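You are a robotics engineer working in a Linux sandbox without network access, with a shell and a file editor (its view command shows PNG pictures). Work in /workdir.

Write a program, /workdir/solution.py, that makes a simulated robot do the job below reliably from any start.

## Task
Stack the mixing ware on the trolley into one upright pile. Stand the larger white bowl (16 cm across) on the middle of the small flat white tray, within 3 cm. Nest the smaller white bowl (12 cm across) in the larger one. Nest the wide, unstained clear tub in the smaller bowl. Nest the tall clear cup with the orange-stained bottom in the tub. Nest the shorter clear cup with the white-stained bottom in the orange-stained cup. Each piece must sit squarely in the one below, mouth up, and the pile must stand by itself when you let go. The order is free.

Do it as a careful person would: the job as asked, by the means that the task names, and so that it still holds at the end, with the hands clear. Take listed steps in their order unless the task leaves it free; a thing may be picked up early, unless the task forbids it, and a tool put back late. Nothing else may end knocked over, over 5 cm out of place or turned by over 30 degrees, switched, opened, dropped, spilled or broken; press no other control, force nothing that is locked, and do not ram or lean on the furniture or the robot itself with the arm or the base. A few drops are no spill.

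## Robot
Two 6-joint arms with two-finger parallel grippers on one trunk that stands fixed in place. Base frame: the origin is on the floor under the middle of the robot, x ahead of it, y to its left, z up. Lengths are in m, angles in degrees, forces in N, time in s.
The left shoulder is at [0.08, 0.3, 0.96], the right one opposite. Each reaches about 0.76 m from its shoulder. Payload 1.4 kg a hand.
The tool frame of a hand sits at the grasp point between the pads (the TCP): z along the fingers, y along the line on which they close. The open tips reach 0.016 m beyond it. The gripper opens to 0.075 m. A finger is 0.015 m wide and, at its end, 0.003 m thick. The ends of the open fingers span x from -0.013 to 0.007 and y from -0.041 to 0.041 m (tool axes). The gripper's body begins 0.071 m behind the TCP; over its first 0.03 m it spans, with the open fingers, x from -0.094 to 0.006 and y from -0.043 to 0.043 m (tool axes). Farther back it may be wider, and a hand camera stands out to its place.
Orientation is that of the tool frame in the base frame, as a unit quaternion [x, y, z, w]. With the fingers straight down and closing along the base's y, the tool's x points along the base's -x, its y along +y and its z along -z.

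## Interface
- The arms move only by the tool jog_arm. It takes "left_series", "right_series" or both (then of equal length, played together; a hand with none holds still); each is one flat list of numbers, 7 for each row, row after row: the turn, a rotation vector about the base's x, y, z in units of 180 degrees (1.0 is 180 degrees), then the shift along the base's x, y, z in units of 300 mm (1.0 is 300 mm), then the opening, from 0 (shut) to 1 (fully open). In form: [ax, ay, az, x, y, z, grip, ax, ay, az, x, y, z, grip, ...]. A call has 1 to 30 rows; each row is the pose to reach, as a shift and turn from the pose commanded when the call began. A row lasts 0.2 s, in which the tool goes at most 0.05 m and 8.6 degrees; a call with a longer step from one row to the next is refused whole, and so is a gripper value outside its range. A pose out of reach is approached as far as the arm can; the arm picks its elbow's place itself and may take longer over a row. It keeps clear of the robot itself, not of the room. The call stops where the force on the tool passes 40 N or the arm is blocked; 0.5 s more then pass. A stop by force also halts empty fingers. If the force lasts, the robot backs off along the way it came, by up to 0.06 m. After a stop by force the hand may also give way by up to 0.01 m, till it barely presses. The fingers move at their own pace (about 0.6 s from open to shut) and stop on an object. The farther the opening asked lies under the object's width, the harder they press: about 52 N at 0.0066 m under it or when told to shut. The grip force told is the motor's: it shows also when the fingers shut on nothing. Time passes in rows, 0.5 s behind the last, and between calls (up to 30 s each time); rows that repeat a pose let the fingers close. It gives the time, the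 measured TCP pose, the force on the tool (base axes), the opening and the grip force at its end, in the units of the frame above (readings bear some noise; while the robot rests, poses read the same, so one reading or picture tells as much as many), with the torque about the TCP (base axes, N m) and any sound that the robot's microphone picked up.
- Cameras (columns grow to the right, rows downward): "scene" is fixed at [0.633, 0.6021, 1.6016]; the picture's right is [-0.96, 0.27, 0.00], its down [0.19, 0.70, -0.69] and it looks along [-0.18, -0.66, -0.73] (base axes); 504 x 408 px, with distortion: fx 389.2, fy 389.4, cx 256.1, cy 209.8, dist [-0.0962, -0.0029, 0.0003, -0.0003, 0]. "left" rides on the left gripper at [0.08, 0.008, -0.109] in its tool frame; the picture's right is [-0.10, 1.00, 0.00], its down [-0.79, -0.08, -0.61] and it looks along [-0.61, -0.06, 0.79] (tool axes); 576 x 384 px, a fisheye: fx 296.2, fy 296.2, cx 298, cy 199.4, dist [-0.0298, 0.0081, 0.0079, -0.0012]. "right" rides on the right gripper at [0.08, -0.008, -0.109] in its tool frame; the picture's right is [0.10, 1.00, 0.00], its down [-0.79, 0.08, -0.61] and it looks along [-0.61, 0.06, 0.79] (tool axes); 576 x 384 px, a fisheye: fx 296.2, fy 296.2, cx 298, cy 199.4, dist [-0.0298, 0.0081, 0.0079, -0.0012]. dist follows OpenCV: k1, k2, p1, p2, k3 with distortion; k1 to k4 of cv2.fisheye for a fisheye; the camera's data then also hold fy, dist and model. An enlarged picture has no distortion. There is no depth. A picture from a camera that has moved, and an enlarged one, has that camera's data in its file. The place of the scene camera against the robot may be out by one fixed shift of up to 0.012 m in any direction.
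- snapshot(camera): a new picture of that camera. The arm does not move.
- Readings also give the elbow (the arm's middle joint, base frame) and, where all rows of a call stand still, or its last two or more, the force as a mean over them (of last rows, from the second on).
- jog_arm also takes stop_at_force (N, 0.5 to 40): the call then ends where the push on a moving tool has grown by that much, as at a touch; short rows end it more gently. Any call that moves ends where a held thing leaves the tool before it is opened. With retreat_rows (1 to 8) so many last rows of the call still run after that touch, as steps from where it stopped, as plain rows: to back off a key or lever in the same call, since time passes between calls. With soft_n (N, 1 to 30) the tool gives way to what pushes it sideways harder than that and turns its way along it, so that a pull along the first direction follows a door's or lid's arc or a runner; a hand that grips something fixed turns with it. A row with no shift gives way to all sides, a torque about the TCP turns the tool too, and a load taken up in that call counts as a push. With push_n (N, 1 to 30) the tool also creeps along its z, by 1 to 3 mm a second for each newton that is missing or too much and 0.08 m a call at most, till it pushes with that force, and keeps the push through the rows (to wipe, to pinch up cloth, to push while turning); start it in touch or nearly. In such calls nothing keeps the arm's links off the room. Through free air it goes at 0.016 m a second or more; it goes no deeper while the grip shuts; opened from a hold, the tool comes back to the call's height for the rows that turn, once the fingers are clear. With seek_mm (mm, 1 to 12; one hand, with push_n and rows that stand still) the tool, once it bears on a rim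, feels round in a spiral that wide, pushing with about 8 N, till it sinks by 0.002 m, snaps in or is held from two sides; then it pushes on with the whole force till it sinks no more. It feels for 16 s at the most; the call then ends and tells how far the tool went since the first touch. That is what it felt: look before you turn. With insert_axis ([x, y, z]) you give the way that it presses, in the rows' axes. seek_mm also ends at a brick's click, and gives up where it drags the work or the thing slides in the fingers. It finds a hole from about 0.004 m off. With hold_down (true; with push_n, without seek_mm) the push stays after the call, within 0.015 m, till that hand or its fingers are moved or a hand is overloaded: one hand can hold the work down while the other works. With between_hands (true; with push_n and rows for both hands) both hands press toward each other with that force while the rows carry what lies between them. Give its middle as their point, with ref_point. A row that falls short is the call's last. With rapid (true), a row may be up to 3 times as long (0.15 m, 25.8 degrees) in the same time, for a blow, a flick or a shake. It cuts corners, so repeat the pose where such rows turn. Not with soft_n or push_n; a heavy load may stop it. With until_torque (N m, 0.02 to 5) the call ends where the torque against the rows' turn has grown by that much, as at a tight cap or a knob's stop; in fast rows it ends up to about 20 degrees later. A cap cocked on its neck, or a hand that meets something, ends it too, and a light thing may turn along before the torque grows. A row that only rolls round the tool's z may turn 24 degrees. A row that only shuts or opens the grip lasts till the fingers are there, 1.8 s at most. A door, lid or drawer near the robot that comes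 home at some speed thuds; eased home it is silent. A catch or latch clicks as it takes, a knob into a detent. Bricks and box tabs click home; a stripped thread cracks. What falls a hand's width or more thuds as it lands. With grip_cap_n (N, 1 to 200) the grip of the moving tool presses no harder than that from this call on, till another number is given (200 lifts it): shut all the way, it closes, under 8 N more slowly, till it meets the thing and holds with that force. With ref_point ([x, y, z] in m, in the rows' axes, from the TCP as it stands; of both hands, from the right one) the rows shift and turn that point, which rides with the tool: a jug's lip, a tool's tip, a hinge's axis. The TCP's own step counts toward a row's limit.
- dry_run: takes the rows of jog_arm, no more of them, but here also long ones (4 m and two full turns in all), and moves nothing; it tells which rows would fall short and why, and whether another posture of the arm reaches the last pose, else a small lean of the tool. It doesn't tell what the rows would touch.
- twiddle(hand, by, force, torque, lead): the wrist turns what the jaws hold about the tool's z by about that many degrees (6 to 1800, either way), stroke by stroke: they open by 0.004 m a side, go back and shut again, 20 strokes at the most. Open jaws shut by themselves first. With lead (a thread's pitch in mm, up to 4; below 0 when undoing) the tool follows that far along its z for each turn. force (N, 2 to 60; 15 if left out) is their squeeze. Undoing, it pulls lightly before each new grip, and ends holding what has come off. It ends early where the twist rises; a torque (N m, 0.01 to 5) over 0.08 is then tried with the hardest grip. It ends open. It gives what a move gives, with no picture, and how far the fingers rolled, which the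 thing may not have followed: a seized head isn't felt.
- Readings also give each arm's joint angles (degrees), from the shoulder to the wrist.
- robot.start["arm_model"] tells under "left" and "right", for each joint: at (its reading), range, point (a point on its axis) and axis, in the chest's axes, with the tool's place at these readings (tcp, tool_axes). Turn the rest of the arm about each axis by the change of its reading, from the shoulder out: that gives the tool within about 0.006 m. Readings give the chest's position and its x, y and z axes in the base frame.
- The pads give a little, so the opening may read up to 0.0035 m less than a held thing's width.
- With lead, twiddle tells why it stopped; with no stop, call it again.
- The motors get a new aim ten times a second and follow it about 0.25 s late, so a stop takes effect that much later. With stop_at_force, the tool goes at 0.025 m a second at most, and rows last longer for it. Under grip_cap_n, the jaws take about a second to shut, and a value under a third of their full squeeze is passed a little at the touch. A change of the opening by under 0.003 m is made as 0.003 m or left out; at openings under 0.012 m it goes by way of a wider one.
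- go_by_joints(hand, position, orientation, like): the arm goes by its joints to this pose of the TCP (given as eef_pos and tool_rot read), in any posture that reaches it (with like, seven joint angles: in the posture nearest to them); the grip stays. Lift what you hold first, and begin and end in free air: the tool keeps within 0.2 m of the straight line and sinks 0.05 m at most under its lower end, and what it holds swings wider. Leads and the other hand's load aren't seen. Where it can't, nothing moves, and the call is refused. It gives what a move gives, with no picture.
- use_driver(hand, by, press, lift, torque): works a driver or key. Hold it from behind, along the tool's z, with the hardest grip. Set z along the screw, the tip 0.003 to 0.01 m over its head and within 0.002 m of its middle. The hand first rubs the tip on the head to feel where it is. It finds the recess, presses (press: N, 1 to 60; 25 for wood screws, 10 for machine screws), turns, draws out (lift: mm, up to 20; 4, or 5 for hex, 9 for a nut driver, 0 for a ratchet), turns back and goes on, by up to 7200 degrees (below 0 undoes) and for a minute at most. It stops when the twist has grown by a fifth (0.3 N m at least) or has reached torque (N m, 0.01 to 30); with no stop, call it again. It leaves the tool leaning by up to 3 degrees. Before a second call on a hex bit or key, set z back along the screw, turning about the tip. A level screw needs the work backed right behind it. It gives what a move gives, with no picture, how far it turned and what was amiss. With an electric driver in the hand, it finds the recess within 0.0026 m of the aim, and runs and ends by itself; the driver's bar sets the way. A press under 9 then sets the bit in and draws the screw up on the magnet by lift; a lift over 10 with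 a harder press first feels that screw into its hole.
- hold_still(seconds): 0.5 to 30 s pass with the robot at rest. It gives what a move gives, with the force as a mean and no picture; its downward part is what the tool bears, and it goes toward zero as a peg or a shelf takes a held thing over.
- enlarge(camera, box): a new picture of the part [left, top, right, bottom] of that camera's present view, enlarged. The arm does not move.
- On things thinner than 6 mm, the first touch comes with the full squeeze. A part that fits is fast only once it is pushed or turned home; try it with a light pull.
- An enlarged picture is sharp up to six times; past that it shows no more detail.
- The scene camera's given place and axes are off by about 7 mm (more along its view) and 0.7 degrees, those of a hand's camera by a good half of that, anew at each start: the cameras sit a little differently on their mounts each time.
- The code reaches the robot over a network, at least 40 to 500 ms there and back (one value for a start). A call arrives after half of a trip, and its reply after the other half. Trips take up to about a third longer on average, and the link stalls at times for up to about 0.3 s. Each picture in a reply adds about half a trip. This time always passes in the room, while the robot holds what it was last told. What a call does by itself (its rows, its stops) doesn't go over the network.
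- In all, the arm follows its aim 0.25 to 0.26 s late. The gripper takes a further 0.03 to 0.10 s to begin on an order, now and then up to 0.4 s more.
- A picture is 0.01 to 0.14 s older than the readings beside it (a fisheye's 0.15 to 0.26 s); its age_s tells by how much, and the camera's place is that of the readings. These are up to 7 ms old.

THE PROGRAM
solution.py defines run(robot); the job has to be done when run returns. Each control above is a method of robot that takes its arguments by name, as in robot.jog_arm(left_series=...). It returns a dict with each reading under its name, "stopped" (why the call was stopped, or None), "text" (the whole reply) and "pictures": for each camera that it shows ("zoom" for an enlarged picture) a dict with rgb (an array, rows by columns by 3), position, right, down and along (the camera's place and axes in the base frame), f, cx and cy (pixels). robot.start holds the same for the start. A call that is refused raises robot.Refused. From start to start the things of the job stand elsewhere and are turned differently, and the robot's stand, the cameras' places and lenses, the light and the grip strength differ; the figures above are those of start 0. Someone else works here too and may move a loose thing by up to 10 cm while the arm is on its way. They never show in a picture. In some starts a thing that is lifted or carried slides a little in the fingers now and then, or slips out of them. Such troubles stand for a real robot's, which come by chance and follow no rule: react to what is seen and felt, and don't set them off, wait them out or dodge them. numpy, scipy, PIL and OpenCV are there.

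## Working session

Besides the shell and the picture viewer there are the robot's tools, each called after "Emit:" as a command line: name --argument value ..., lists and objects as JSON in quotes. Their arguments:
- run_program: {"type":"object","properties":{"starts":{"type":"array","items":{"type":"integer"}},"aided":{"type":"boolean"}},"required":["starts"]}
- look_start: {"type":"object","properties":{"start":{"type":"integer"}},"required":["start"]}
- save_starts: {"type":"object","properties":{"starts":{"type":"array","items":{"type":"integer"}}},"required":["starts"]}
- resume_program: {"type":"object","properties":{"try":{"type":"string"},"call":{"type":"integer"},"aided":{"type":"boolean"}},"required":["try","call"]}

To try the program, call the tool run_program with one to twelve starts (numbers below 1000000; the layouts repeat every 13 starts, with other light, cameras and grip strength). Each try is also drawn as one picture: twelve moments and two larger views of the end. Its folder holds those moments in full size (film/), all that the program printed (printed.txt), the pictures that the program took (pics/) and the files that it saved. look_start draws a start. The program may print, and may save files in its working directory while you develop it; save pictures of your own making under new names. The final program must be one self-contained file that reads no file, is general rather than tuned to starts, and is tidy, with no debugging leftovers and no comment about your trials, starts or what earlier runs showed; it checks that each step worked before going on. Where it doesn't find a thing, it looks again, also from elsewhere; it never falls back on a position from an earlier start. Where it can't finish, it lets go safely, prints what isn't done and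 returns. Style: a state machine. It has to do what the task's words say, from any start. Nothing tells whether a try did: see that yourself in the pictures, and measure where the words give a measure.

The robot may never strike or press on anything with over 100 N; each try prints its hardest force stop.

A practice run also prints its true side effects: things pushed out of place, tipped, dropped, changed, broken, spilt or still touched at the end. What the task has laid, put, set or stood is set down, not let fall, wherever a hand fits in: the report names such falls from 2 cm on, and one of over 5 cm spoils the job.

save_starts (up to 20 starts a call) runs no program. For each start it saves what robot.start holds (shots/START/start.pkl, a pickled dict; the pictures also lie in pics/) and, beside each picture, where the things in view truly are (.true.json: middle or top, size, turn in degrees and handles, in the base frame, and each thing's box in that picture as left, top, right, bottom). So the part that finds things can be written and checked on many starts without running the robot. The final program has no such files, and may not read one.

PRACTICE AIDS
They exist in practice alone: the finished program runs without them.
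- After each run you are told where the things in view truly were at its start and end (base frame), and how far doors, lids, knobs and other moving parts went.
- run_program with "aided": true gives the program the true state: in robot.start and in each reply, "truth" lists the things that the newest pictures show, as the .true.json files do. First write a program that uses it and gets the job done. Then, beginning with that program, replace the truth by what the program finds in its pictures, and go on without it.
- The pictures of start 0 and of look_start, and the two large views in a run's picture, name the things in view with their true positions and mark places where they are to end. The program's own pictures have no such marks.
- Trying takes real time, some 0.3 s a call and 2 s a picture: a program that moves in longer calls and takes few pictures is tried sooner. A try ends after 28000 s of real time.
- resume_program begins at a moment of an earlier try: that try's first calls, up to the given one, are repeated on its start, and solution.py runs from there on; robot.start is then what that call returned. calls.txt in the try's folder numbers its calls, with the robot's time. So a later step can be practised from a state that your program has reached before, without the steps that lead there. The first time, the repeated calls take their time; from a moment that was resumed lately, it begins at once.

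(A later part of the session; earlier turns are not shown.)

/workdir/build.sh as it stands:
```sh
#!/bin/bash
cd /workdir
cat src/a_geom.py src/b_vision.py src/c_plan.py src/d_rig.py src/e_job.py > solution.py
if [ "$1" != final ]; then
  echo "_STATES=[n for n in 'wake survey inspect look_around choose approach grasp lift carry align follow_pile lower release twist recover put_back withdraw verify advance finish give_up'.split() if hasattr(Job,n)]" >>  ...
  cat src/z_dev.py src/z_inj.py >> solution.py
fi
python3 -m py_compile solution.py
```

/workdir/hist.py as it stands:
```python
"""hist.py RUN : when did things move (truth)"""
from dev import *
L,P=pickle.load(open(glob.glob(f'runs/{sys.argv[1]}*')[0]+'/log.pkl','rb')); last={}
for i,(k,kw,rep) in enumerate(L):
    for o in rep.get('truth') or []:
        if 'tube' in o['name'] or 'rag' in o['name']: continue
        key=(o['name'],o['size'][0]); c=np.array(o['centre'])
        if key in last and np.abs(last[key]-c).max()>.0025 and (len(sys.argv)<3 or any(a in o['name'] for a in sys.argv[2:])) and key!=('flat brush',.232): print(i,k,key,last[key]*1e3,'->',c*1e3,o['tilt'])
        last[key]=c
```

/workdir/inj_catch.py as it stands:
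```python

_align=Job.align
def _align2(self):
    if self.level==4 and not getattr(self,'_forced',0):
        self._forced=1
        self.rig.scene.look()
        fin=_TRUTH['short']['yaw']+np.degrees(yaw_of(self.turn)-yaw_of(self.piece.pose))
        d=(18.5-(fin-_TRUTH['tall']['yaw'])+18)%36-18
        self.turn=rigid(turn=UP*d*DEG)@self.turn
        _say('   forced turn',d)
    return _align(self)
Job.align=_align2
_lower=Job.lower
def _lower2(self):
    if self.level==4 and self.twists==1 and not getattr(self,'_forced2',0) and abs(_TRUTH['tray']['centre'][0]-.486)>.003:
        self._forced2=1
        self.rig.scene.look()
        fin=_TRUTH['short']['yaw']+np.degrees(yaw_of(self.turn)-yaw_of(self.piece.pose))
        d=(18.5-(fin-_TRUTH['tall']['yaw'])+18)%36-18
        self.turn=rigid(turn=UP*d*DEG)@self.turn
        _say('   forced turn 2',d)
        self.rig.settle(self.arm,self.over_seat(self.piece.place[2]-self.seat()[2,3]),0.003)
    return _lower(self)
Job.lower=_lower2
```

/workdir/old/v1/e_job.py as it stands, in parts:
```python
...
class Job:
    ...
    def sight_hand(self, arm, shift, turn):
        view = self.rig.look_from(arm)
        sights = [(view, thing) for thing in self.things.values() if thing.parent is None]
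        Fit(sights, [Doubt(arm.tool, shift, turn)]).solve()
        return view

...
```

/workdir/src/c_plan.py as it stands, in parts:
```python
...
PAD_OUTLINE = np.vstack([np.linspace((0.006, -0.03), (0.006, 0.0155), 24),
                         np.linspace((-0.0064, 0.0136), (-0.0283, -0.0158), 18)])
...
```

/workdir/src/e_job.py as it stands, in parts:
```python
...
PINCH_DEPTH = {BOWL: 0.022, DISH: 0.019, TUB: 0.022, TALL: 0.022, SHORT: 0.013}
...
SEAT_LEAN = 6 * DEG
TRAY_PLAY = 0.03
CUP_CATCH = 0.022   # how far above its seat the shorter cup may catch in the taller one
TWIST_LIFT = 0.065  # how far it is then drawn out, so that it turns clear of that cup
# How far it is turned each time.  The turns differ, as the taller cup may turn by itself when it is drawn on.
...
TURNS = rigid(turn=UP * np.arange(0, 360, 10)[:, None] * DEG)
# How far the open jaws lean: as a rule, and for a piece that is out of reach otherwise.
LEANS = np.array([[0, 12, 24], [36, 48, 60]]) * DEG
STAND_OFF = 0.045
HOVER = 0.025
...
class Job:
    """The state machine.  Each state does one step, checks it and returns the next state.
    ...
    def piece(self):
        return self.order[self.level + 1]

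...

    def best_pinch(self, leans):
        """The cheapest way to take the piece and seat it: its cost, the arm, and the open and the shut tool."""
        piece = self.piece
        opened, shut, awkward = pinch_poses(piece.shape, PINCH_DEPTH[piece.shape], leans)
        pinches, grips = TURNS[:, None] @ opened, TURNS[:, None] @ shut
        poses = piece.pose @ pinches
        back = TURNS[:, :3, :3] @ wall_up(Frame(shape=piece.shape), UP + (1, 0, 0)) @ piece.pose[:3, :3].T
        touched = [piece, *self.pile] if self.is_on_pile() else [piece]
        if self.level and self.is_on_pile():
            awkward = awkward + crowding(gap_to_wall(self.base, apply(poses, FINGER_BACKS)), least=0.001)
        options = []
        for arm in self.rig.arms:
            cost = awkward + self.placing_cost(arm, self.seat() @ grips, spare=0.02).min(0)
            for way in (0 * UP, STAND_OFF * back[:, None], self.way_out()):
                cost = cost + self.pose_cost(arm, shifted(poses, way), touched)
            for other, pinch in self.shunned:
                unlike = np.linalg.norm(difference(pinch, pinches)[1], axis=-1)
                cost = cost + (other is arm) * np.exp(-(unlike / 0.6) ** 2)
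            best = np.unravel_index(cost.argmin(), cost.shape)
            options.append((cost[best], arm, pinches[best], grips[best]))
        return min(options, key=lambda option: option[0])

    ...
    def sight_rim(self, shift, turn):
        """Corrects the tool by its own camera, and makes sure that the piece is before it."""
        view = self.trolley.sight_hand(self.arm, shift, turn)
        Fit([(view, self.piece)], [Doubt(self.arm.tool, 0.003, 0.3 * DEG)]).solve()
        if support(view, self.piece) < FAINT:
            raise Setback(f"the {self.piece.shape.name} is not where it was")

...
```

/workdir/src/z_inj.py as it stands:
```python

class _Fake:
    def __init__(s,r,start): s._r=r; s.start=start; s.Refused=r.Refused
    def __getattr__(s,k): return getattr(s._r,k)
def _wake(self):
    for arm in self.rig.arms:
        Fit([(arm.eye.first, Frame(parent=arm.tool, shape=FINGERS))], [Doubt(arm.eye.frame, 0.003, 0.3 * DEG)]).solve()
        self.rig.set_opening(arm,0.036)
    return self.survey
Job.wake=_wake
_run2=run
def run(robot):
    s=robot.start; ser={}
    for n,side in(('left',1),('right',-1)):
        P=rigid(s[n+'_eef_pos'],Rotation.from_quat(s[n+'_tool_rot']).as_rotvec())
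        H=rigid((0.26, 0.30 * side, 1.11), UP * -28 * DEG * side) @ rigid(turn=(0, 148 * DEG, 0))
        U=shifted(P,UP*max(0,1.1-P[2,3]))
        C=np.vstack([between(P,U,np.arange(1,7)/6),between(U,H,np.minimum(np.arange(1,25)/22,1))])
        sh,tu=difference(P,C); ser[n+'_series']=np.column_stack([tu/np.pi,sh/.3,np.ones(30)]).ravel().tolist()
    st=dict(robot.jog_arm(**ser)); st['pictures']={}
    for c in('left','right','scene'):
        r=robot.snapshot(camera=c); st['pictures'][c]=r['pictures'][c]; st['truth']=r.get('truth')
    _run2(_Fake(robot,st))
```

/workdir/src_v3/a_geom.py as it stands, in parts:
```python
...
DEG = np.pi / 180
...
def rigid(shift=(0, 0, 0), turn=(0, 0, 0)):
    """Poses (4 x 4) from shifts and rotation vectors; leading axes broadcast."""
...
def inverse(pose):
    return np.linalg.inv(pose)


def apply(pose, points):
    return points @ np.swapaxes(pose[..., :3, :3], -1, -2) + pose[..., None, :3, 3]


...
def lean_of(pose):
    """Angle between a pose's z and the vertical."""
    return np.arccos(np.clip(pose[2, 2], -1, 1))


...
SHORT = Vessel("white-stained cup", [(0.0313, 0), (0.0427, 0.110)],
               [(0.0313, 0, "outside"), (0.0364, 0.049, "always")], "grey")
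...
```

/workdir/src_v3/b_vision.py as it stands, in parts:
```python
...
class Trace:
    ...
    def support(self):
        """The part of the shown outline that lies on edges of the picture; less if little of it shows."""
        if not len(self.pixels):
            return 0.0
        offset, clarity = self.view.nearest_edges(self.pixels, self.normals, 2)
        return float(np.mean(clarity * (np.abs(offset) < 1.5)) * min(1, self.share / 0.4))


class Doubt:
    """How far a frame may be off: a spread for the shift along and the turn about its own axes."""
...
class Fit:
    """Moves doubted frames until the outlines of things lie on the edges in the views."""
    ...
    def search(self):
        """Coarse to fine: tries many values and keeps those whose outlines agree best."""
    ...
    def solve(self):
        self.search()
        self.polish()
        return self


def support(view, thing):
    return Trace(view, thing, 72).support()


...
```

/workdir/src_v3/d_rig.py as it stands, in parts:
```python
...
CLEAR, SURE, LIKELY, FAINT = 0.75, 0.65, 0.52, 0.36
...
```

```bash
cd /workdir && awk '/== choose level 4/{f=1} f' runs/034_start310/dev.txt | grep -v "^      " | head -70 | cut -c1-230; python3 hist.py 034 cup | tail -12
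```

```text
== choose level 4
   arm left at [779.3 189.9 907.1] z [ 85.  44. -29.] x [ 36. -89. -29.]
== approach level 4
   #179 t176.1 jog l rows 21 [772.5 188.6 936.6] lag [  0.1  -2.3 -12.7] 1.7 F [-6.4, 1.2, -1.1] w 0.0718 0 
   #180 fit cam/tool in hand [ 5.7  2.3 -2.5] [ 0.9 -1.3  0.2] short 0.58/0.8 tin 0.16/0.1 | 
   #180 fit cam/tool in hand [ 0.1 -0.1  0. ] [-0.  -0.   0.1] short 0.57/0.8 | short [826.3 177.3 855. ] lean 0.0 (true [821. 179. 855.] tilt 0 err [ 5.3 -1.7  0. ])
   #181 t177.4 jog l rows 2 [775.9 197.7 938.9] lag [  1.7  -1.3 -16.1] 1.6 F [6.8, -2.3, 0.0] w 0.0718 0 
   #182 t178.4 jog l rows 2 [773.5 197.1 935.3] lag [  0.8  -0.8 -23.1] 2.2 F [7.8, -2.8, -1.1] w 0.0718 0 
   #183 t179.4 jog l rows 2 [773.3 196.7 943.1] lag [ -0.2  -0.7 -22.3] 2.2 F [10.5, -3.1, -0.7] w 0.0718 0 
== grasp level 4
   #184 t180.8 jog l rows 4 [775.9 195.  924.2] lag [-1.7 -1.5 -9.5] 1.8 F [-5.2, 1.7, 1.5] w 0.0718 0 
   #185 fit cam/tool in hand [-1.2  0.2  2. ] [ 0.2 -0.3  0.3] short 0.62/0.8 | 
   #185 fit cam/tool in hand [-0.   0.   0.1] [ 0. -0.  0.] short 0.61/0.8 | short [826.3 177.3 855. ] lean 0.0 (true [821. 179. 855.] tilt 0 err [ 5.3 -1.7  0. ])
   #186 t182.6 jog l rows 3 [778.  193.6 908.8] lag [-0.3 -1.6 -8.7] 1.6 F [0.4, 0.3, 0.4] w 0.0718 0 
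   #187 t184.2 jog l rows 2 [779.9 194.5 915.8] lag [ 1.6 -0.7 -1.7] 1.0 F [-1.9, 0.8, 0.9] w 0.0000 41 
!! SETBACK grasp level 4 Setback('the white-stained cup is not in the fingers')
== recover level 4
   #188 t185.4 jog l rows 2 [779.8 194.1 915.6] lag [ 1.5 -1.1 -1.9] 1.0 F [-4.3, 0.3, 1.1] w 0.0280 0 
== withdraw level 4
   #189 t187.2 jog l rows 6 [772.1 196.1 937.5] lag [ -1.3  -0.6 -29.7] 2.3 F [0.1, 0.0, -2.0] w 0.0280 0 
   #190 t192.1 jog l rows 20 [ 256.2  303.5 1097.6] lag [ -1.1  -0.3 -13.3] 1.2 F [0.0, 1.5, 1.5] w 0.0280 0 
   #191 fit cam/tool in hand [-4.1  2.5 -5.7] [-1.6  2.  -0.9] tray 0.85/0.7 bowl 0.41/0.8 tall 0.33/1.0 short 0.22/1.0 tin 0.78/1.0 tub 0.13/0.8 dish 0.48/0.8 | 
== inspect level 4
   #192 fit tall in scene [-1.7  0.4 -2.1] [ 0. -0.  0.] tall 0.83/1.0 | tall [486.7   7.3 909.8] lean 1.1 (true [485.   8. 913.] tilt 1 err [ 1.7 -0.7 -3.2])
   #193 fit short in scene [11.1 -2.   0.7] [0.2 0.1 0. ] short 0.89/1.0 | short [837.4 175.3 855.7] lean 0.2 (true [832. 178. 855.] tilt 0 err [ 5.4 -2.7  0.7])
   #194 fit tin in scene [-3.9  3.1 -5.2] [-0.7 -0.9  0. ] tin 0.90/1.0 | tin [486.7 354.7 857.3] lean 1.1 (true [484. 353. 862.] tilt 0 err [ 2.7  1.7 -4.7])
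   setbacks ['the white-stained cup is not in the fingers']
== choose level 4
   arm left at [798.1 147.6 906.8] z [ 94. -21. -26.] x [ 12.  94. -31.]
== approach level 4
   #195 t198.2 jog l rows 17 [789.4 146.8 937.3] lag [-0.7  0.1 -8.1] 1.7 F [3.9, -1.4, 0.9] w 0.0723 0 
   #196 fit cam/tool in hand [ -2.8 -11.5   1.3] [1.9 0.6 0.1] short 0.71/0.7 | 
   #196 fit cam/tool in hand [-0.  0.  0.] [ 0.  0. -0.] short 0.71/0.7 | short [837.2 175.5 855. ] lean 0.0 (true [832. 178. 855.] tilt 0 err [ 5.2 -2.5  0. ])
   #197 t199.5 jog l rows 2 [793.2 154.9 941.9] lag [ -0.8   1.6 -11.6] 1.6 F [-6.7, 1.0, 0.7] w 0.0723 0 
   #198 t200.4 jog l rows 2 [793.5 152.7 945.5] lag [ -0.6   0.9 -11.5] 1.6 F [4.6, -1.1, -1.0] w 0.0723 0 
== grasp level 4
   #199 t201.9 jog l rows 4 [795.5 154.1 921.9] lag [-1.  -0.2 -4.2] 1.7 F [-2.9, -0.4, 1.3] w 0.0723 0 
   #200 fit cam/tool in hand [0.5 0.6 0.1] [-0.1  0.   0.2] short 0.71/0.9 | 
   #200 fit cam/tool in hand [-0. -0. -0.] [-0.  0.  0.] short 0.71/0.9 | short [837.2 175.5 855. ] lean 0.0 (true [832. 178. 855.] tilt 0 err [ 5.2 -2.5  0. ])
   #201 t203.3 jog l rows 2 [796.3 153.5 912.9] lag [-0.6 -1.6 -1.5] 1.9 F [-1.9, 0.9, 2.1] w 0.0723 0 
   #202 t204.3 jog l rows 2 [796.7 154.1 911.7] lag [ 0.2 -2.4 -0.1] 2.1 F [-1.3, 0.1, 1.9] w 0.0723 0 
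   #203 t205.3 jog l rows 2 [796.3 155.1 908.7] lag [ 0.6 -2.2 -1.6] 1.9 F [-11.1, 2.5, 2.2] w 0.0723 0 
   #204 t206.7 jog l rows 2 [796.5 155.3 909. ] lag [ 0.8 -2.  -1.3] 2.2 F [1.7, -0.8, 0.3] w 0.0000 41 
!! SETBACK grasp level 4 Setback('the white-stained cup is not in the fingers')
== recover level 4
   #205 t207.9 jog l rows 2 [796.1 155.5 907.7] lag [ 0.4 -1.8 -2.6] 2.1 F [-7.5, 1.2, 1.3] w 0.0280 0  thud, thud, thud
== withdraw level 4
   #206 t209.7 jog l rows 6 [790.6 155.3 933.5] lag [ -0.9   1.  -26.5] 0.9 F [1.8, 0.2, -1.5] w 0.0280 0 
   #207 t214.2 jog l rows 18 [ 257.9  307.9 1102.2] lag [  0.1   0.6 -11.2] 1.8 F [-0.4, -2.6, -2.4] w 0.0280 0 
   #208 fit cam/tool in hand [ 3.5  1.9 -7.7] [-2.1 -1.7  0.3] tray 0.87/0.7 bowl 0.40/0.8 tall 0.35/0.9 short 0.12/1.0 tin 0.77/1.0 tub 0.16/0.8 dish 0.48/0.8 | 
== inspect level 4
   #209 fit tall in scene [-1.7  0.3 -2.1] [-0.  0.  0.] tall 0.83/1.0 | tall [486.7   7.3 909.8] lean 1.0 (true [485.   8. 913.] tilt 1 err [ 1.7 -0.7 -3.2])
   #210 fit short in scene [1.5 6.7 3.4] [-0.7 -0.6  0. ] short 0.10/1.0 | short [838.7 182.3 858.4] lean 0.9 (true [1706.  438.   36.] tilt 85 err [-867.3 -255.7  822.4])
   #212 fit short in scene [ 3.2 -0.9 -1.5] [-0.   0.1  0. ] short 0.25/0.8 | short [ 803.2 -245.9  853.5] lean 0.1 (true [1706.  438.   36.] tilt 85 err [-902.8 -683.9  817.5])
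   #213 fit short in scene [0.9 0.6 1.3] [0.3 0.5 0. ] short 0.10/1.0 | short [ 315.9 -129.4  856.3] lean 0.6 (true [1706.  438.   36.] tilt 85 err [-1390.1  -567.4   820.3])
   #214 fit short in scene [ 0.8 -0.1  0.3] [ 1.  -0.7  0. ] short 0.12/1.0 | short [420.8 539.9 855.3] lean 1.3 (true [1706.  438.   36.] tilt 85 err [-1285.2   101.9   819.3])
   #215 fit short in scene [ 2.3  1.1 -0.9] [ 0.9 -0.7  0. ] short 0.10/1.0 | short [442.3 516.1 854.1] lean 1.1 (true [1706.  438.   36.] tilt 85 err [-1263.7    78.1   818.1])
   #216 fit short in scene [ 2.7 -4.  -4.9] [-1.1 -0.1  0. ] short 0.22/1.0 | short [ 587.7 -374.   850.1] lean 1.1 (true [1706.  438.   36.] tilt 85 err [-1118.3  -812.    814.1])
   #218 fit short in handZ [1.9 2.3 5.2] [-1.   0.6  0. ] short 0.12/1.0 | short [721.9   2.3 860.2] lean 1.2 (true [1706.  438.   36.] tilt 85 err [-984.1 -435.7  824.2])
   #219 fit short in handZ [ 8.3 -5.5 15. ] [-0.7  0.2  0. ] short 0.14/1.0 | short [783.3 -45.5 870. ] lean 0.7 (true [1706.  438.   36.] tilt 85 err [-922.7 -483.5  834. ])
   #220 fit short in handZ [ 0.2  2.  -2.4] [-1.1  0.7  0. ] short 0.13/1.0 | short [835.2 -83.  852.6] lean 1.3 (true [1706.  438.   36.] tilt 85 err [-870.8 -521.   816.6])
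   #221 fit short in handZ [-2.6 -3.2  6.4] [ 0.  -0.1  0. ] short 0.15/1.0 | short [ 247.4 -173.2  861.4] lean 0.2 (true [1706.  438.   36.] tilt 85 err [-1458.6  -611.2   825.4])
   #222 fit short in handZ [ 6.3 -6.2 -1.7] [0.8 0.7 0. ] short 0.17/0.9 | short [ 631.3 -176.2  853.3] lean 1.1 (true [1706.  438.   36.] tilt 85 err [-1074.7  -614.2   817.3])
   #224 fit short in handZ [-13.4  -2.9   5.9] [ 1.3 -0.9  0. ] short 0.17/0.9 | short [431.6 -62.9 860.9] lean 1.6 (true [1706.  438.   36.] tilt 85 err [-1274.4  -500.9   824.9])
   #225 fit short in handZ [-9.4  8.7  5.5] [0.3 0.1 0. ] short 0.25/1.0 | short [620.6 193.7 860.5] lean 0.3 (true [1706.  438.   36.] tilt 85 err [-1085.4  -244.3   824.5])
   #226 fit short in handZ [ 4.3 -0.9  4.5] [-0.2 -0.6  0. ] short 0.22/1.0 | short [659.3 159.1 859.5] lean 0.6 (true [1706.  438.   36.] tilt 85 err [-1046.7  -278.9   823.5])
   #227 fit short in handZ [  8.4 -13.2  27.5] [-0.1  0.7  0. ] short 0.11/1.0 | short [ 788.4 -363.2  882.5] lean 0.7 (true [1706.  438.   36.] tilt 85 err [-917.6 -801.2  846.5])
   #228 fit short in handZ [-13.2   5.8  -5.2] [ 0.8 -0.5  0. ] short 0.19/1.0 | short [681.8 275.8 849.8] lean 0.9 (true [1706.  438.   36.] tilt 85 err [-1024.2  -162.2   813.8])
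   #230 fit short in scene [ 3.6 -3.6  1.8] [-5.8 -7.6  0. ] short 0.37/1.0 | short [ 611.6 -422.2  833.4] lean 76.5 (true [1706.  438.   36.] tilt 85 err [-1094.4  -860.2   797.4])
   #230 fit short in scene [ 1.5 -0.9  0. ] [ 0. -0.  0.] short 0.37/1.0 | short [ 610.8 -422.7  832. ] lean 76.5 (true [1706.  438.   36.] tilt 85 err [-1095.2  -860.7   796. ])
150 jog_arm ('mixing cup', 0.094) [ 660. -161.  871.] -> [ 660. -160.  901.] 1
153 jog_arm ('mixing cup', 0.094) [ 660. -160.  901.] -> [ 483.    2. 1035.] 1
157 jog_arm ('mixing cup', 0.094) [ 483.    2. 1035.] -> [ 483.    6. 1020.] 0
161 jog_arm ('mixing cup', 0.094) [ 483.    6. 1020.] -> [483.   6. 962.] 1
165 jog_arm ('mixing cup', 0.094) [483.   6. 962.] -> [483.   6. 924.] 0
169 jog_arm ('mixing cup', 0.094) [483.   6. 924.] -> [484.   7. 915.] 1
170 jog_arm ('mixing cup', 0.094) [484.   7. 915.] -> [485.   8. 912.] 1
187 jog_arm ('mixing cup', 0.086) [821. 179. 855.] -> [832. 178. 855.] 0
204 jog_arm ('mixing cup', 0.086) [832. 178. 855.] -> [1124.  248.   93.] 167
205 jog_arm ('mixing cup', 0.086) [1124.  248.   93.] -> [1701.  432.   37.] 83
206 jog_arm ('mixing cup', 0.086) [1701.  432.   37.] -> [1706.  438.   36.] 85
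```

View /workdir/runs/034_start310/film.png

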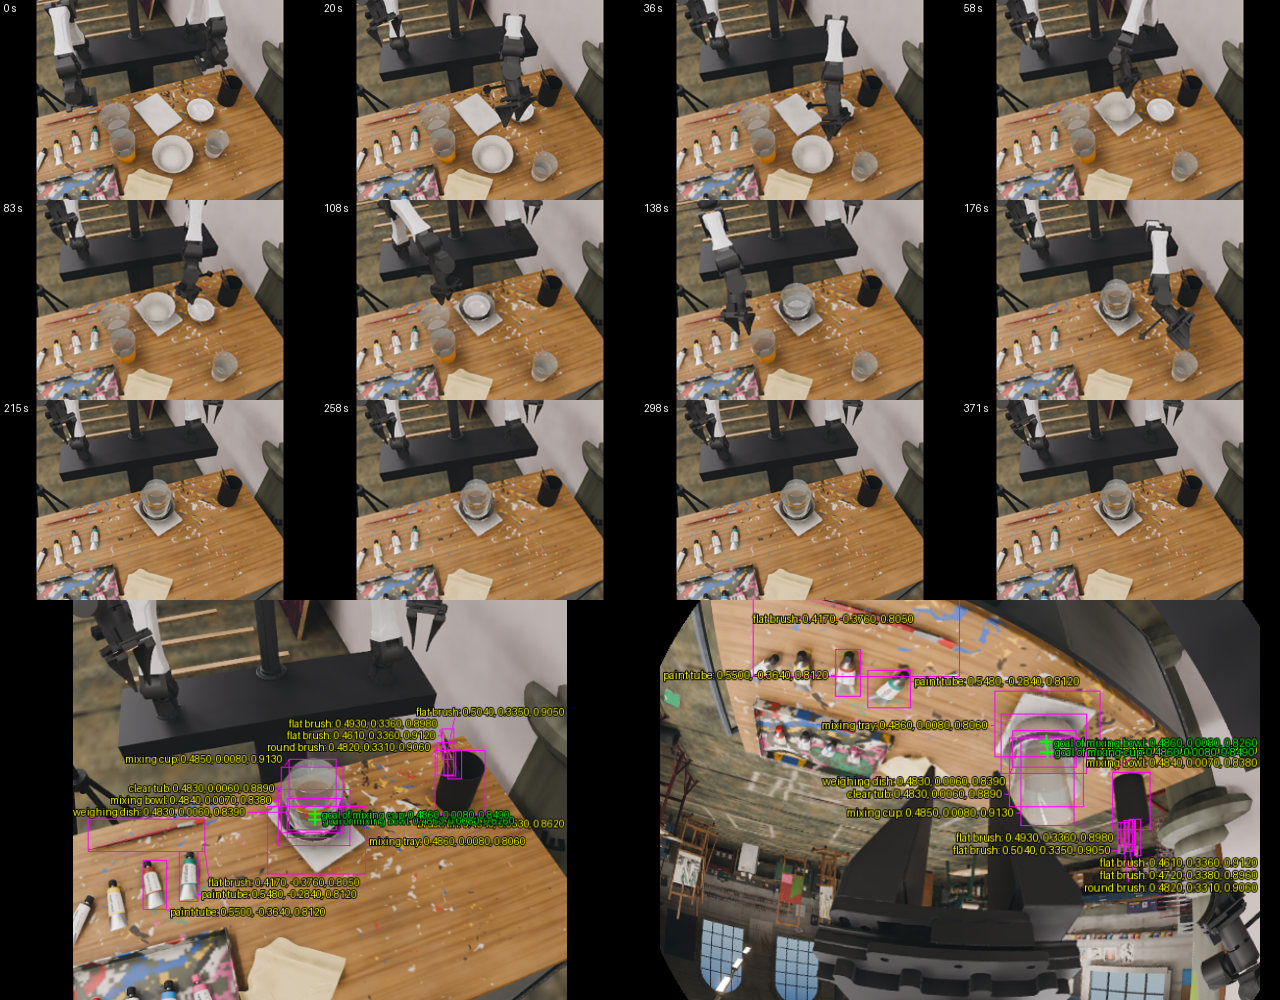

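```bash
cd /workdir && cat > inj_lean.py <<'EOF'

_VAR=[(24,.013),(36,.022),(36,.013),(48,.022),(36,.022),(48,.022),(48,.013)]
_choose=Job.choose
def _choose2(self):
    global LEANS
    if not _VAR: return None
    lean,depth=_VAR.pop(0); _ST['var']=(lean,depth)
    LEANS=np.array([[lean]])*DEG; PINCH_DEPTH[SHORT]=depth; self.setbacks=[]; self.shunned=[]
    return _choose(self)
Job.choose=_choose2
_lift=Job.lift
def _lift2(self):
    _lift(self); o=_TRUTH['short']; P=self.piece.pose
    tip=apply(inverse(self.piece.local),np.insert(PAD_OUTLINE,1,0,axis=1))[:,2].min()
    print(_ST['var'],'held w%.1f tilt %d (believed %d) bite %.0f'%(self.arm.width*1e3,o['tilt'],np.degrees(lean_of(P)),(SHORT.height-tip)*1e3))
    self.spots[self.piece]=rigid((.66,.2,.8))
    return self.put_back
Job.lift=_lift2
_survey=Job.survey
def _survey2(self):
    r=_survey(self); self.order=[self.order[0]]+[self.order[-1]]*5; return r
Job.survey=_survey2
EOF
cp inj_lean.py src/z_inj.py && ./build.sh
```

```text
(no output)
```

Emit:
run_program --starts '[310,302,307]' --aided true

```text
start 310: the program ran to its end; ended at 185 s after 197 calls; force stops 0; side effects: none; picture: runs/035_start310/film.png
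truly, at the start (base frame, m): mixing bowl middle [0.714, 0.017, 0.826], turned 95.0 degrees; mixing tray middle [0.486, 0.008, 0.806], turned 23.0 degrees; weighing dish middle [0.536, 0.194, 0.823], turned -90.0 degrees; clear tub middle [0.52, -0.18, 0.85], turned 90.0 degrees; mixing cup middle [0.66, -0.16, 0.87], turned 90.0 degrees; mixing cup middle [0.725, 0.188, 0.855], turned -110.0 degrees; flat brush middle [0.417, -0.376, 0.805], turned 94.0 degrees; flat brush middle [0.461, 0.336, 0.912], turned -96.0 degrees; paint tube middle [0.548, -0.284, 0.812], turned 173.0 degrees; paint tube middle [0.55, -0.364, 0.812], turned -171.0 degrees; round brush middle [0.482, 0.331, 0.906], turned -94.0 degrees; brush tin middle [0.484, 0.353, 0.862], turned 90.0 degrees; flat brush middle [0.493, 0.336, 0.898], turned -93.0 degrees; flat brush middle [0.504, 0.335, 0.905], turned -92.0 degrees; paint tube middle [0.582, -0.442, 0.812], turned -173.0 degrees; paint tube middle [0.604, -0.52, 0.812], turned 151.0 degrees
truly, at the end (base frame, m): mixing bowl middle [0.714, 0.017, 0.826], turned 95.0 degrees; mixing tray middle [0.486, 0.008, 0.806], turned 23.0 degrees; weighing dish middle [0.536, 0.194, 0.823], turned -90.0 degrees; clear tub middle [0.52, -0.18, 0.85], turned 90.0 degrees; mixing cup middle [0.66, -0.16, 0.87], turned 90.0 degrees; mixing cup middle [0.792, 0.314, 0.855], turned -66.0 degrees; flat brush middle [0.461, 0.336, 0.912], turned -96.0 degrees; flat brush middle [0.472, 0.338, 0.896], turned -95.0 degrees; round brush middle [0.482, 0.331, 0.906], turned -94.0 degrees; flat brush middle [0.493, 0.336, 0.898], turned -93.0 degrees; flat brush middle [0.504, 0.335, 0.905], turned -92.0 degrees; brush tin middle [0.484, 0.353,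 0.862], turned 90.0 degrees; flat brush middle [0.417, -0.376, 0.805], turned 94.0 degrees; paint tube middle [0.548, -0.284, 0.812], turned 173.0 degrees; paint tube middle [0.55, -0.364, 0.812], turned -171.0 degrees
SB grasp 0 the fingers do not get over the rim of the white-stained cup
(36, 0.022) held w1.9 tilt 36 (believed 35) bite 7
(36, 0.013) held w2.4 tilt 34 (believed 34) bite 8
SB grasp 0 the white-stained cup is not in the fingers
SB lift 0 the white-stained cup has turned in the fingers
SB choose 0 no hand can take the white-stained cup
SB choose 0 no hand can take the white-stained cup

start 302: the program ran to its end; ended at 350 s after 354 calls; force stops 0; side effects: none; picture: runs/035_start302/film.png
truly, at the start (base frame, m): mixing bowl middle [0.71, 0.0, 0.826], turned 90.0 degrees; mixing tray middle [0.416, -0.005, 0.806], turned 164.0 degrees; weighing dish middle [0.428, 0.178, 0.823], turned 100.0 degrees; clear tub middle [0.52, -0.18, 0.85], turned 90.0 degrees; mixing cup middle [0.66, -0.16, 0.87], turned 90.0 degrees; mixing cup middle [0.702, 0.236, 0.855], turned -94.0 degrees; flat brush middle [0.417, -0.376, 0.805], turned 94.0 degrees; flat brush middle [0.461, 0.336, 0.912], turned -96.0 degrees; paint tube middle [0.548, -0.284, 0.812], turned 173.0 degrees; flat brush middle [0.472, 0.338, 0.896], turned -95.0 degrees; paint tube middle [0.55, -0.364, 0.812], turned -171.0 degrees; round brush middle [0.482, 0.331, 0.906], turned -94.0 degrees; brush tin middle [0.484, 0.353, 0.862], turned 90.0 degrees; flat brush middle [0.493, 0.336, 0.898], turned -93.0 degrees; flat brush middle [0.504, 0.335, 0.905], turned -92.0 degrees; paint tube middle [0.582, -0.442, 0.812], turned -173.0 degrees
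truly, at the end (base frame, m): mixing bowl middle [0.71, 0.0, 0.826], turned 90.0 degrees; mixing tray middle [0.416, -0.005, 0.806], turned 164.0 degrees; weighing dish middle [0.428, 0.178, 0.823], turned 100.0 degrees; clear tub middle [0.52, -0.18, 0.85], turned 90.0 degrees; mixing cup middle [0.66, -0.16, 0.87], turned 90.0 degrees; mixing cup middle [0.65, 0.201, 0.855], turned 0.0 degrees; flat brush middle [0.461, 0.336, 0.912], turned -96.0 degrees; flat brush middle [0.472, 0.338, 0.896], turned -95.0 degrees; round brush middle [0.482, 0.331, 0.906], turned -94.0 degrees; flat brush middle [0.493, 0.336, 0.898], turned -93.0 degrees; flat brush middle [0.504, 0.335, 0.905], turned -92.0 degrees; flat brush middle [0.417, -0.376, 0.805], turned 94.0 degrees; brush tin middle [0.484, 0.353, 0.862], turned 90.0 degrees; paint tube middle [0.548, -0.284, 0.812], turned 173.0 degrees; paint tube middle [0.55, -0.364, 0.812], turned -171.0 degrees
(24, 0.013) held w2.6 tilt 24 (believed 23) bite 14
SB grasp 0 the white-stained cup is not in the fingers
look_around 0
SB lift 0 the white-stained cup has turned in the fingers
look_around 0
SB choose 0 no hand can take the white-stained cup
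SB choose 0 no hand can take the white-stained cup
SB choose 0 no hand can take the white-stained cup
(48, 0.013) held w1.6 tilt 46 (believed 46) bite 3

start 307: the program ran to its end; ended at 240 s after 228 calls; force stops 0; side effects: taboret cup tipped; picture: runs/035_start307/film.png
truly, at the start (base frame, m): mixing bowl middle [0.705, 0.023, 0.826], turned 173.0 degrees; mixing tray middle [0.411, -0.023, 0.806], turned -177.0 degrees; weighing dish middle [0.476, 0.181, 0.823], turned -9.0 degrees; clear tub middle [0.52, -0.18, 0.85], turned 90.0 degrees; mixing cup middle [0.66, -0.16, 0.87], turned 90.0 degrees; mixing cup middle [0.676, 0.209, 0.855], turned -119.0 degrees; flat brush middle [0.417, -0.376, 0.805], turned 94.0 degrees; flat brush middle [0.461, 0.336, 0.912], turned -96.0 degrees; paint tube middle [0.548, -0.284, 0.812], turned 173.0 degrees; paint tube middle [0.55, -0.364, 0.812], turned -171.0 degrees; round brush middle [0.482, 0.331, 0.906], turned -94.0 degrees; brush tin middle [0.484, 0.353, 0.862], turned 90.0 degrees; flat brush middle [0.493, 0.336, 0.898], turned -93.0 degrees; flat brush middle [0.504, 0.335, 0.905], turned -92.0 degrees; paint tube middle [0.582, -0.442, 0.812], turned -173.0 degrees; paint tube middle [0.604, -0.52, 0.812], turned 151.0 degrees
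truly, at the end (base frame, m): mixing bowl middle [0.705, 0.023, 0.826], turned 173.0 degrees; mixing tray middle [0.411, -0.023, 0.806], turned -177.0 degrees; weighing dish middle [0.476, 0.181, 0.823], turned -9.0 degrees; clear tub middle [0.52, -0.18, 0.85], turned 90.0 degrees; mixing cup middle [0.66, -0.16, 0.87], turned 90.0 degrees; mixing cup middle [0.766, 0.3, 0.836], turned -97.0 degrees; flat brush middle [0.461, 0.336, 0.912], turned -96.0 degrees; flat brush middle [0.472, 0.338, 0.896], turned -95.0 degrees; round brush middle [0.482, 0.331, 0.906], turned -94.0 degrees; flat brush middle [0.493, 0.336, 0.898], turned -93.0 degrees; flat brush middle [0.504, 0.335, 0.905], turned -92.0 degrees; brush tin middle [0.484, 0.353, 0.862], turned 90.0 degrees; flat brush middle [0.417, -0.376, 0.805], turned 94.0 degrees; paint tube middle [0.548, -0.284, 0.812], turned 173.0 degrees; paint tube middle [0.55, -0.364, 0.812], turned -171.0 degrees
(24, 0.013) held w4.8 tilt 26 (believed 25) bite 11
(36, 0.022) held w2.2 tilt 37 (believed 36) bite 18
(36, 0.013) held w3.2 tilt 35 (believed 35) bite 8
SB grasp 0 the white-stained cup is not in the fingers
SB lift 0 the white-stained cup has turned in the fingers
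SB choose 0 no hand can take the white-stained cup
SB choose 0 no hand can take the white-stained cup
```

```bash
cd /workdir; awk '/== choose level 0/{f=1} f' runs/035_start310/dev.txt | grep -v "^      " | head -22 | cut -c1-220; python3 hist.py 035_start310 cup | head -5
```

```text
== choose level 0
   arm left at [692.4 213.  911.9] z [ 68.  18. -71.] x [-31. -81. -50.]
== approach level 0
   #19 t19.6 jog l rows 17 [685.2 213.2 959.5] lag [-2.9 -0.6  6.2] 0.9 F [1.9, -0.6, 1.2] w 0.0390 0 
   #20 fit cam/tool in hand [ 34.7  14.4 -31.9] [1.8 0.5 2.4] dish 0.04/0.3 short 0.59/0.9 tin 0.22/0.3 | 
   #20 fit cam/tool in hand [ 0.4  0.3 -0.4] [ 0.1 -0.1 -0. ] short 0.61/0.9 | short [729.8 186.9 855. ] lean 0.0 (true [772. 213. 855.] tilt 0 err [-42.2 -26.1   0. ])
   #21 t21.1 jog l rows 6 [711.3 226.9 953.8] lag [-23.4 -12.5  14.2] 2.5 F [-8.6, 0.7, -0.6] w 0.0390 0  row 3 (row 3: the arm is stretched; short by 0.005 m and 0.0 degrees)
   #22 t22.2 jog l rows 4 [711.6 227.3 948.7] lag [-20.2 -11.5   2.8] 1.4 F [4.6, -1.6, 1.5] w 0.0390 0  row 1 (row 1: the arm is stretched; short by 0.007 m and 0.0 degrees)
   #23 t23.0 jog l rows 3 [711.6 228.1 948.2] lag [-20.2 -10.7   2.3] 1.3 F [-2.9, 0.0, 0.2] w 0.0390 0  row 1 (row 1: the arm is stretched; short by 0.011 m and 1.0 degrees)
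   #24 t23.8 jog l rows 3 [711.9 229.2 948.2] lag [-19.9  -9.6   2.3] 1.2 F [-2.1, -0.5, 1.3] w 0.0390 0  row 1 (row 1: the arm is stretched; short by 0.011 m and 1.0 degrees)
   #25 t24.6 jog l rows 3 [712.  229.3 946.2] lag [-19.8  -9.5   0.3] 1.2 F [-5.3, -0.5, 0.3] w 0.0390 0  row 1 (row 1: the arm is stretched; short by 0.011 m and 1.0 degrees)
== grasp level 0
   #26 t25.6 jog l rows 5 [714.6 231.3 943.9] lag [-19.8  -5.7  28.9] 1.1 F [-4.2, -0.5, 0.2] w 0.0390 0  row 2 (row 2: the arm is stretched; short by 0.011 m and 0.0 degrees)
   #27 fit cam/tool in hand [ 2.1 -1.7  0.4] [ 0.3  0.1 -0.1] dish 0.01/0.2 short 0.62/0.9 | 
   #27 fit cam/tool in hand [0. 0. 0.] [ 0. -0. -0.] short 0.62/0.9 | short [729.8 186.9 855. ] lean 0.0 (true [772. 213. 855.] tilt 0 err [-42.2 -26.1   0. ])
   #28 t27.0 jog l rows 5 [718.7 236.  932.1] lag [-15.3  -3.4  20.5] 0.8 F [-4.3, 0.0, -0.4] w 0.0390 0  row 2 (row 2: the arm is stretched; short by 0.01 m and 1.0 degrees)
   #29 t27.8 jog l rows 4 [720.6 236.1 932.8] lag [-13.4  -3.3  21.2] 1.2 F [-4.2, 0.7, 1.1] w 0.0390 0  row 1 (row 1: the arm is stretched; short by 0.007 m and 0.0 degrees)
   #30 t28.7 jog l rows 4 [720.6 234.7 929.6] lag [-13.4  -4.7  18. ] 1.0 F [-5.0, 1.0, 1.0] w 0.0390 0  row 1 (row 1: the arm is stretched; short by 0.006 m and 0.0 degrees)
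   #31 t29.6 jog l rows 3 [721.4 236.9 927.7] lag [-12.6  -2.5  16.1] 0.8 F [2.6, -0.6, 0.4] w 0.0390 0  row 1 (row 1: the arm is stretched; short by 0.009 m and 0.0 degrees)
   #32 t30.4 jog l rows 3 [721.4 236.8 922.1] lag [-12.6  -2.6  10.5] 0.6 F [0.4, 0.2, 1.0] w 0.0390 0  row 1 (row 1: the arm is stretched; short by 0.009 m and 0.0 degrees)
!! SETBACK grasp level 0 Setback('the fingers do not get over the rim of the white-stained cup')
== recover level 0
19 jog_arm ('mixing cup', 0.086) [725. 188. 855.] -> [772. 213. 855.] 0
54 jog_arm ('mixing cup', 0.086) [770. 213. 855.] -> [797. 208. 871.] 36
55 jog_arm ('mixing cup', 0.086) [797. 208. 871.] -> [796. 208. 895.] 36
59 jog_arm ('mixing cup', 0.086) [796. 208. 895.] -> [656. 203. 903.] 1
61 jog_arm ('mixing cup', 0.086) [656. 203. 903.] -> [656. 202. 855.] 0
```

```bash
cd /workdir && cat > t_corr.py <<'EOF'
import glob,re,numpy as np,collections
S=collections.defaultdict(list)
for f in sorted(glob.glob('runs/0[0-3]*/dev.txt')):
    if int(f[5:8])<8: continue
    st=''
    for l in open(f):
        if l.startswith('=='): st=l.split()[1]; lv=l.split()[-1]
        m=re.match(r'\s+#(\d+) fit cam/tool in (\w+) \[([^\]]*)\] \[([^\]]*)\] (.*?)\|',l)
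        if m:
            s=np.linalg.norm([float(x) for x in m.group(3).split()]); t=np.linalg.norm([float(x) for x in m.group(4).split()])
            S[st,m.group(2)].append((s,t,f[5:-8],m.group(1),lv,m.group(5)[:70]))
for k,v in sorted(S.items()):
    a=np.array([x[0] for x in v]); print(k,len(a),np.percentile(a,[50,90,99,100]).round(1))
for k in (('approach','hand'),('grasp','hand'),('align','scene'),('lift','scene')):
    print(k)
    for x in sorted(S[k],reverse=True)[:14 if k[0]=='approach' else 4]: print('  %.0f %.1f'%x[:2],*x[2:])
EOF
python3 t_corr.py
```

```text
('', 'hand') 2 [6.4 7.6 7.8 7.9]
('align', 'handZ') 488 [1.6 2.7 4.3 4.8]
('align', 'scene') 488 [ 4.8  9.8 14.7 20.4]
('approach', 'hand') 1256 [ 2.7 11.8 22.  49.3]
('grasp', 'hand') 1188 [ 0.7  2.8  4.1 19.1]
('lift', 'scene') 573 [ 1.4  2.7  8.  18.2]
('look_around', 'hand') 10 [2.7 4.2 4.4 4.4]
('lower', 'scene') 1082 [0.9 1.9 3.3 5.9]
('put_back', 'scene') 40 [ 4.3 15.7 18.8 18.8]
('survey', 'hand') 210 [10.  18.1 21.7 24.1]
('survey', 'scene') 105 [ 4.1  8.1 23.1 23.3]
('wake', 'hand') 208 [ 5.1  8.7 10.3 11.2]
('withdraw', 'hand') 628 [ 9.5 16.8 23.6 45.9]
('approach', 'hand')
  49 3.0 035_start310 20 0 dish 0.04/0.3 short 0.59/0.9 tin 0.22/0.3 
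  29 0.8 012_start40 168 4 short 0.21/0.5 
  27 3.6 022_start45 204 3 tall 0.19/0.7 
  25 1.1 024_start45 101 1 dish 0.30/0.9 
  23 0.5 024_start45 147 1 dish 0.36/0.9 
  23 4.5 011_start32 129 2 tray 0.35/0.2 bowl 0.55/0.3 dish 0.56/0.4 tall 0.51/1.0 tub 0.72/0.9 
  23 1.4 022_start45 171 2 tall 0.62/0.6 tub 0.68/1.0 
  23 1.5 023_start45 86 2 tall 0.54/0.6 tub 0.72/1.0 
  23 2.1 022_start45 214 3 tall 0.66/0.6 
  23 1.7 025_start45 172 2 tall 0.63/0.6 tub 0.71/1.0 
  23 1.4 012_start45 92 2 tall 0.56/0.6 tub 0.73/1.0 
  22 1.3 027_start45 172 2 tall 0.63/0.6 tub 0.67/1.0 
  22 1.1 020_start117 20 0 tray 0.81/0.5 bowl 0.69/0.8 tall 0.39/1.0 tub 0.11/1.0 
  22 1.6 020_start126 92 2 tray 0.25/0.1 tall 0.10/0.3 tub 0.65/1.0 
('grasp', 'hand')
  19 0.4 010_start29 61 0 bowl 0.62/0.9 
  9 1.2 012_start46 109 1 tray 0.30/0.3 bowl 0.54/0.7 dish 0.92/1.0 tall 0.67/0.7 tub 0.36/0.7 
  7 0.1 026_start40 1458 1 dish 0.19/0.8 
  7 1.0 026_start45 204 4 short 0.73/0.7 
('align', 'scene')
  20 1.6 013_start56 176 2 tub 0.68/1.0 tub 0.64/1.0 
  17 4.5 011_start29 262 3 tall 0.90/1.0 tall 0.72/1.0 
  17 2.8 012_start41 85 1 dish 0.84/1.0 dish 0.77/0.5 
  15 3.9 023_start48 100 2 tub 0.71/1.0 tub 0.72/1.0 
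('lift', 'scene')
  18 0.8 013_start56 173 2 tub 0.69/1.0 
  14 0.5 026_start40 1392 1 dish 0.22/0.2 
  10 1.4 026_start48 104 2 tub 0.24/1.0 
  10 2.1 023_start48 97 2 tub 0.30/1.0 
```

```bash
cd /workdir && cp src_v3/c_plan.py src/c_plan.py && python3 - <<'EOF'
import re
old=open('src_v3/e_job.py').read(); s=open('src/e_job.py').read()
def block(t,name):
    return re.search(r'    def %s\(.*?\n\n(?=    def |    # )'%name,t,re.S).group(0)
s=s.replace(block(s,'best_pinch'),'')
for n in('choose','approach'): s=s.replace(block(s,n),block(old,n))
def rep(a,b):
    global s
    assert s.count(a)==1,(a,s.count(a)); s=s.replace(a,b)
rep('''# How far the open jaws lean: as a rule, and for a piece that is out of reach otherwise.
LEANS = np.array([[0, 12, 24], [36, 48, 60]]) * DEG
''','')
rep('''        view = self.trolley.sight_hand(self.arm, shift, turn)
        Fit([(view, self.piece)], [Doubt(self.arm.tool, 0.003, 0.3 * DEG)]).solve()
        if support(view, self.piece) < FAINT:
            raise''','''        tool, before = self.arm.tool, self.arm.tool.local
        view = self.trolley.sight_hand(self.arm, shift, turn)
        Fit([(view, self.piece)], [Doubt(tool, 0.003, 0.3 * DEG)]).solve()
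        doubtful = np.linalg.norm(tool.place - before[:3, 3]) > TOOL_PLAY and not self.setbacks
        if doubtful or support(view, self.piece) < FAINT:
            tool.local = before
            raise''')
rep('''TRAY_PLAY = 0.03
''','''TRAY_PLAY = 0.03
TOOL_PLAY = 0.028   # if a tool seems to be off by more, it is likelier that the piece has moved
''')
open('src/e_job.py','w').write(s)
EOF
diff -r src_v3 src | grep -v "^Only" | grep -v z_inj | head -120; cp inj_catch.py src/z_inj.py; sed -i "s/ and abs(_TRUTH\['tray'\]\['centre'\]\[0\]-.486)>.003//" src/z_inj.py; ./build.sh
```

```text
diff -r src_v3/e_job.py src/e_job.py
9a10
> TOOL_PLAY = 0.028   # if a tool seems to be off by more, it is likelier that the piece has moved
11a13,14
> # How far it is turned each time.  The turns differ, as the taller cup may turn by itself when it is drawn on.
> TWISTS = np.array([17, 0, 17, 0, 9, 26]) * DEG
35a39,42
> def has_caught(piece, base):
>     return piece.shape is SHORT and piece.place[2] - seat_of(piece, base)[2, 3] > 0.7 * CUP_CATCH
> 
> 
112a120,123
>     def room_below(self, pose):
>         """How far the tool can sink from a pose before its fingers come to the pile's top rim."""
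>         return apply(pose, np.insert(PAD_OUTLINE, 1, 0, axis=1))[:, 2].min() - top_of(self.base) - 0.002
> 
117,118c128
<         tip = apply(self.over_seat(0), np.insert(PAD_OUTLINE, 1, 0, axis=1))[:, 2].min()
<         return max(CUP_CATCH + 0.003, top_of(self.base) + 0.002 - tip)
---
>         return max(CUP_CATCH + 0.003, -self.room_below(self.over_seat(0)))
151a162
>         tool, before = self.arm.tool, self.arm.tool.local
153,154c164,167
<         Fit([(view, self.piece)], [Doubt(self.arm.tool, 0.003, 0.3 * DEG)]).solve()
<         if support(view, self.piece) < FAINT:
---
>         Fit([(view, self.piece)], [Doubt(tool, 0.003, 0.3 * DEG)]).solve()
>         doubtful = np.linalg.norm(tool.place - before[:3, 3]) > TOOL_PLAY and not self.setbacks
>         if doubtful or support(view, self.piece) < FAINT:
>             tool.local = before
425,426c438,439
<         if self.piece.shape is SHORT and self.twists < 2 and self.sight_seat(self.eyes):
<             if self.piece.place[2] - self.seat()[2, 3] > 0.7 * CUP_CATCH:
---
>         if self.piece.shape is SHORT and self.twists < len(TWISTS) and self.sight_seat(self.eyes):
>             if has_caught(self.piece, self.base):
432c445
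<         rig, arm = self.rig, self.arm
---
>         rig, arm, twist = self.rig, self.arm, TWISTS[self.twists]
433a447
>         rig.settle(arm, shifted(arm.tool.pose, -UP * max(self.room_below(arm.tool.pose), 0)), 0.002)
441c455
<         turns = rigid(turn=UP * (yaw_of(self.piece.pose) + np.array([[17], [-17]]) * DEG))
---
>         turns = rigid(turn=UP * (yaw_of(self.piece.pose) + np.array([[twist], [-twist]])))
515,517c529,532
<         askew = [piece for base, piece in zip(pieces, pieces[1:]) if not sits_squarely(piece, base)]
<         for piece in askew:
<             print(f"Not done: the {piece.shape.name} does not sit squarely.")
---
>         amiss = [piece for base, piece in zip(pieces, pieces[1:])
>                  if not sits_squarely(piece, base) or has_caught(piece, base)]
>         for piece in amiss:
>             print(f"Not done: the {piece.shape.name} does not sit squarely down in its seat.")
519c534
<         verdict = "Done" if off < TRAY_PLAY and not askew else "Not done"
---
>         verdict = "Done" if off < TRAY_PLAY and not amiss else "Not done"
0a1,22
> 
> _VAR=[(24,.013),(36,.022),(36,.013),(48,.022),(36,.022),(48,.022),(48,.013)]
> _choose=Job.choose
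> def _choose2(self):
>     global LEANS
>     if not _VAR: return None
>     lean,depth=_VAR.pop(0); _ST['var']=(lean,depth)
>     LEANS=np.array([[lean]])*DEG; PINCH_DEPTH[SHORT]=depth; self.setbacks=[]; self.shunned=[]
>     return _choose(self)
> Job.choose=_choose2
> _lift=Job.lift
> def _lift2(self):
>     _lift(self); o=_TRUTH['short']; P=self.piece.pose
>     tip=apply(inverse(self.piece.local),np.insert(PAD_OUTLINE,1,0,axis=1))[:,2].min()
>     print(_ST['var'],'held w%.1f tilt %d (believed %d) bite %.0f'%(self.arm.width*1e3,o['tilt'],np.degrees(lean_of(P)),(SHORT.height-tip)*1e3))
>     self.spots[self.piece]=rigid((.66,.2,.8))
>     return self.put_back
> Job.lift=_lift2
> _survey=Job.survey
> def _survey2(self):
>     r=_survey(self); self.order=[self.order[0]]+[self.order[-1]]*5; return r
> Job.survey=_survey2
```

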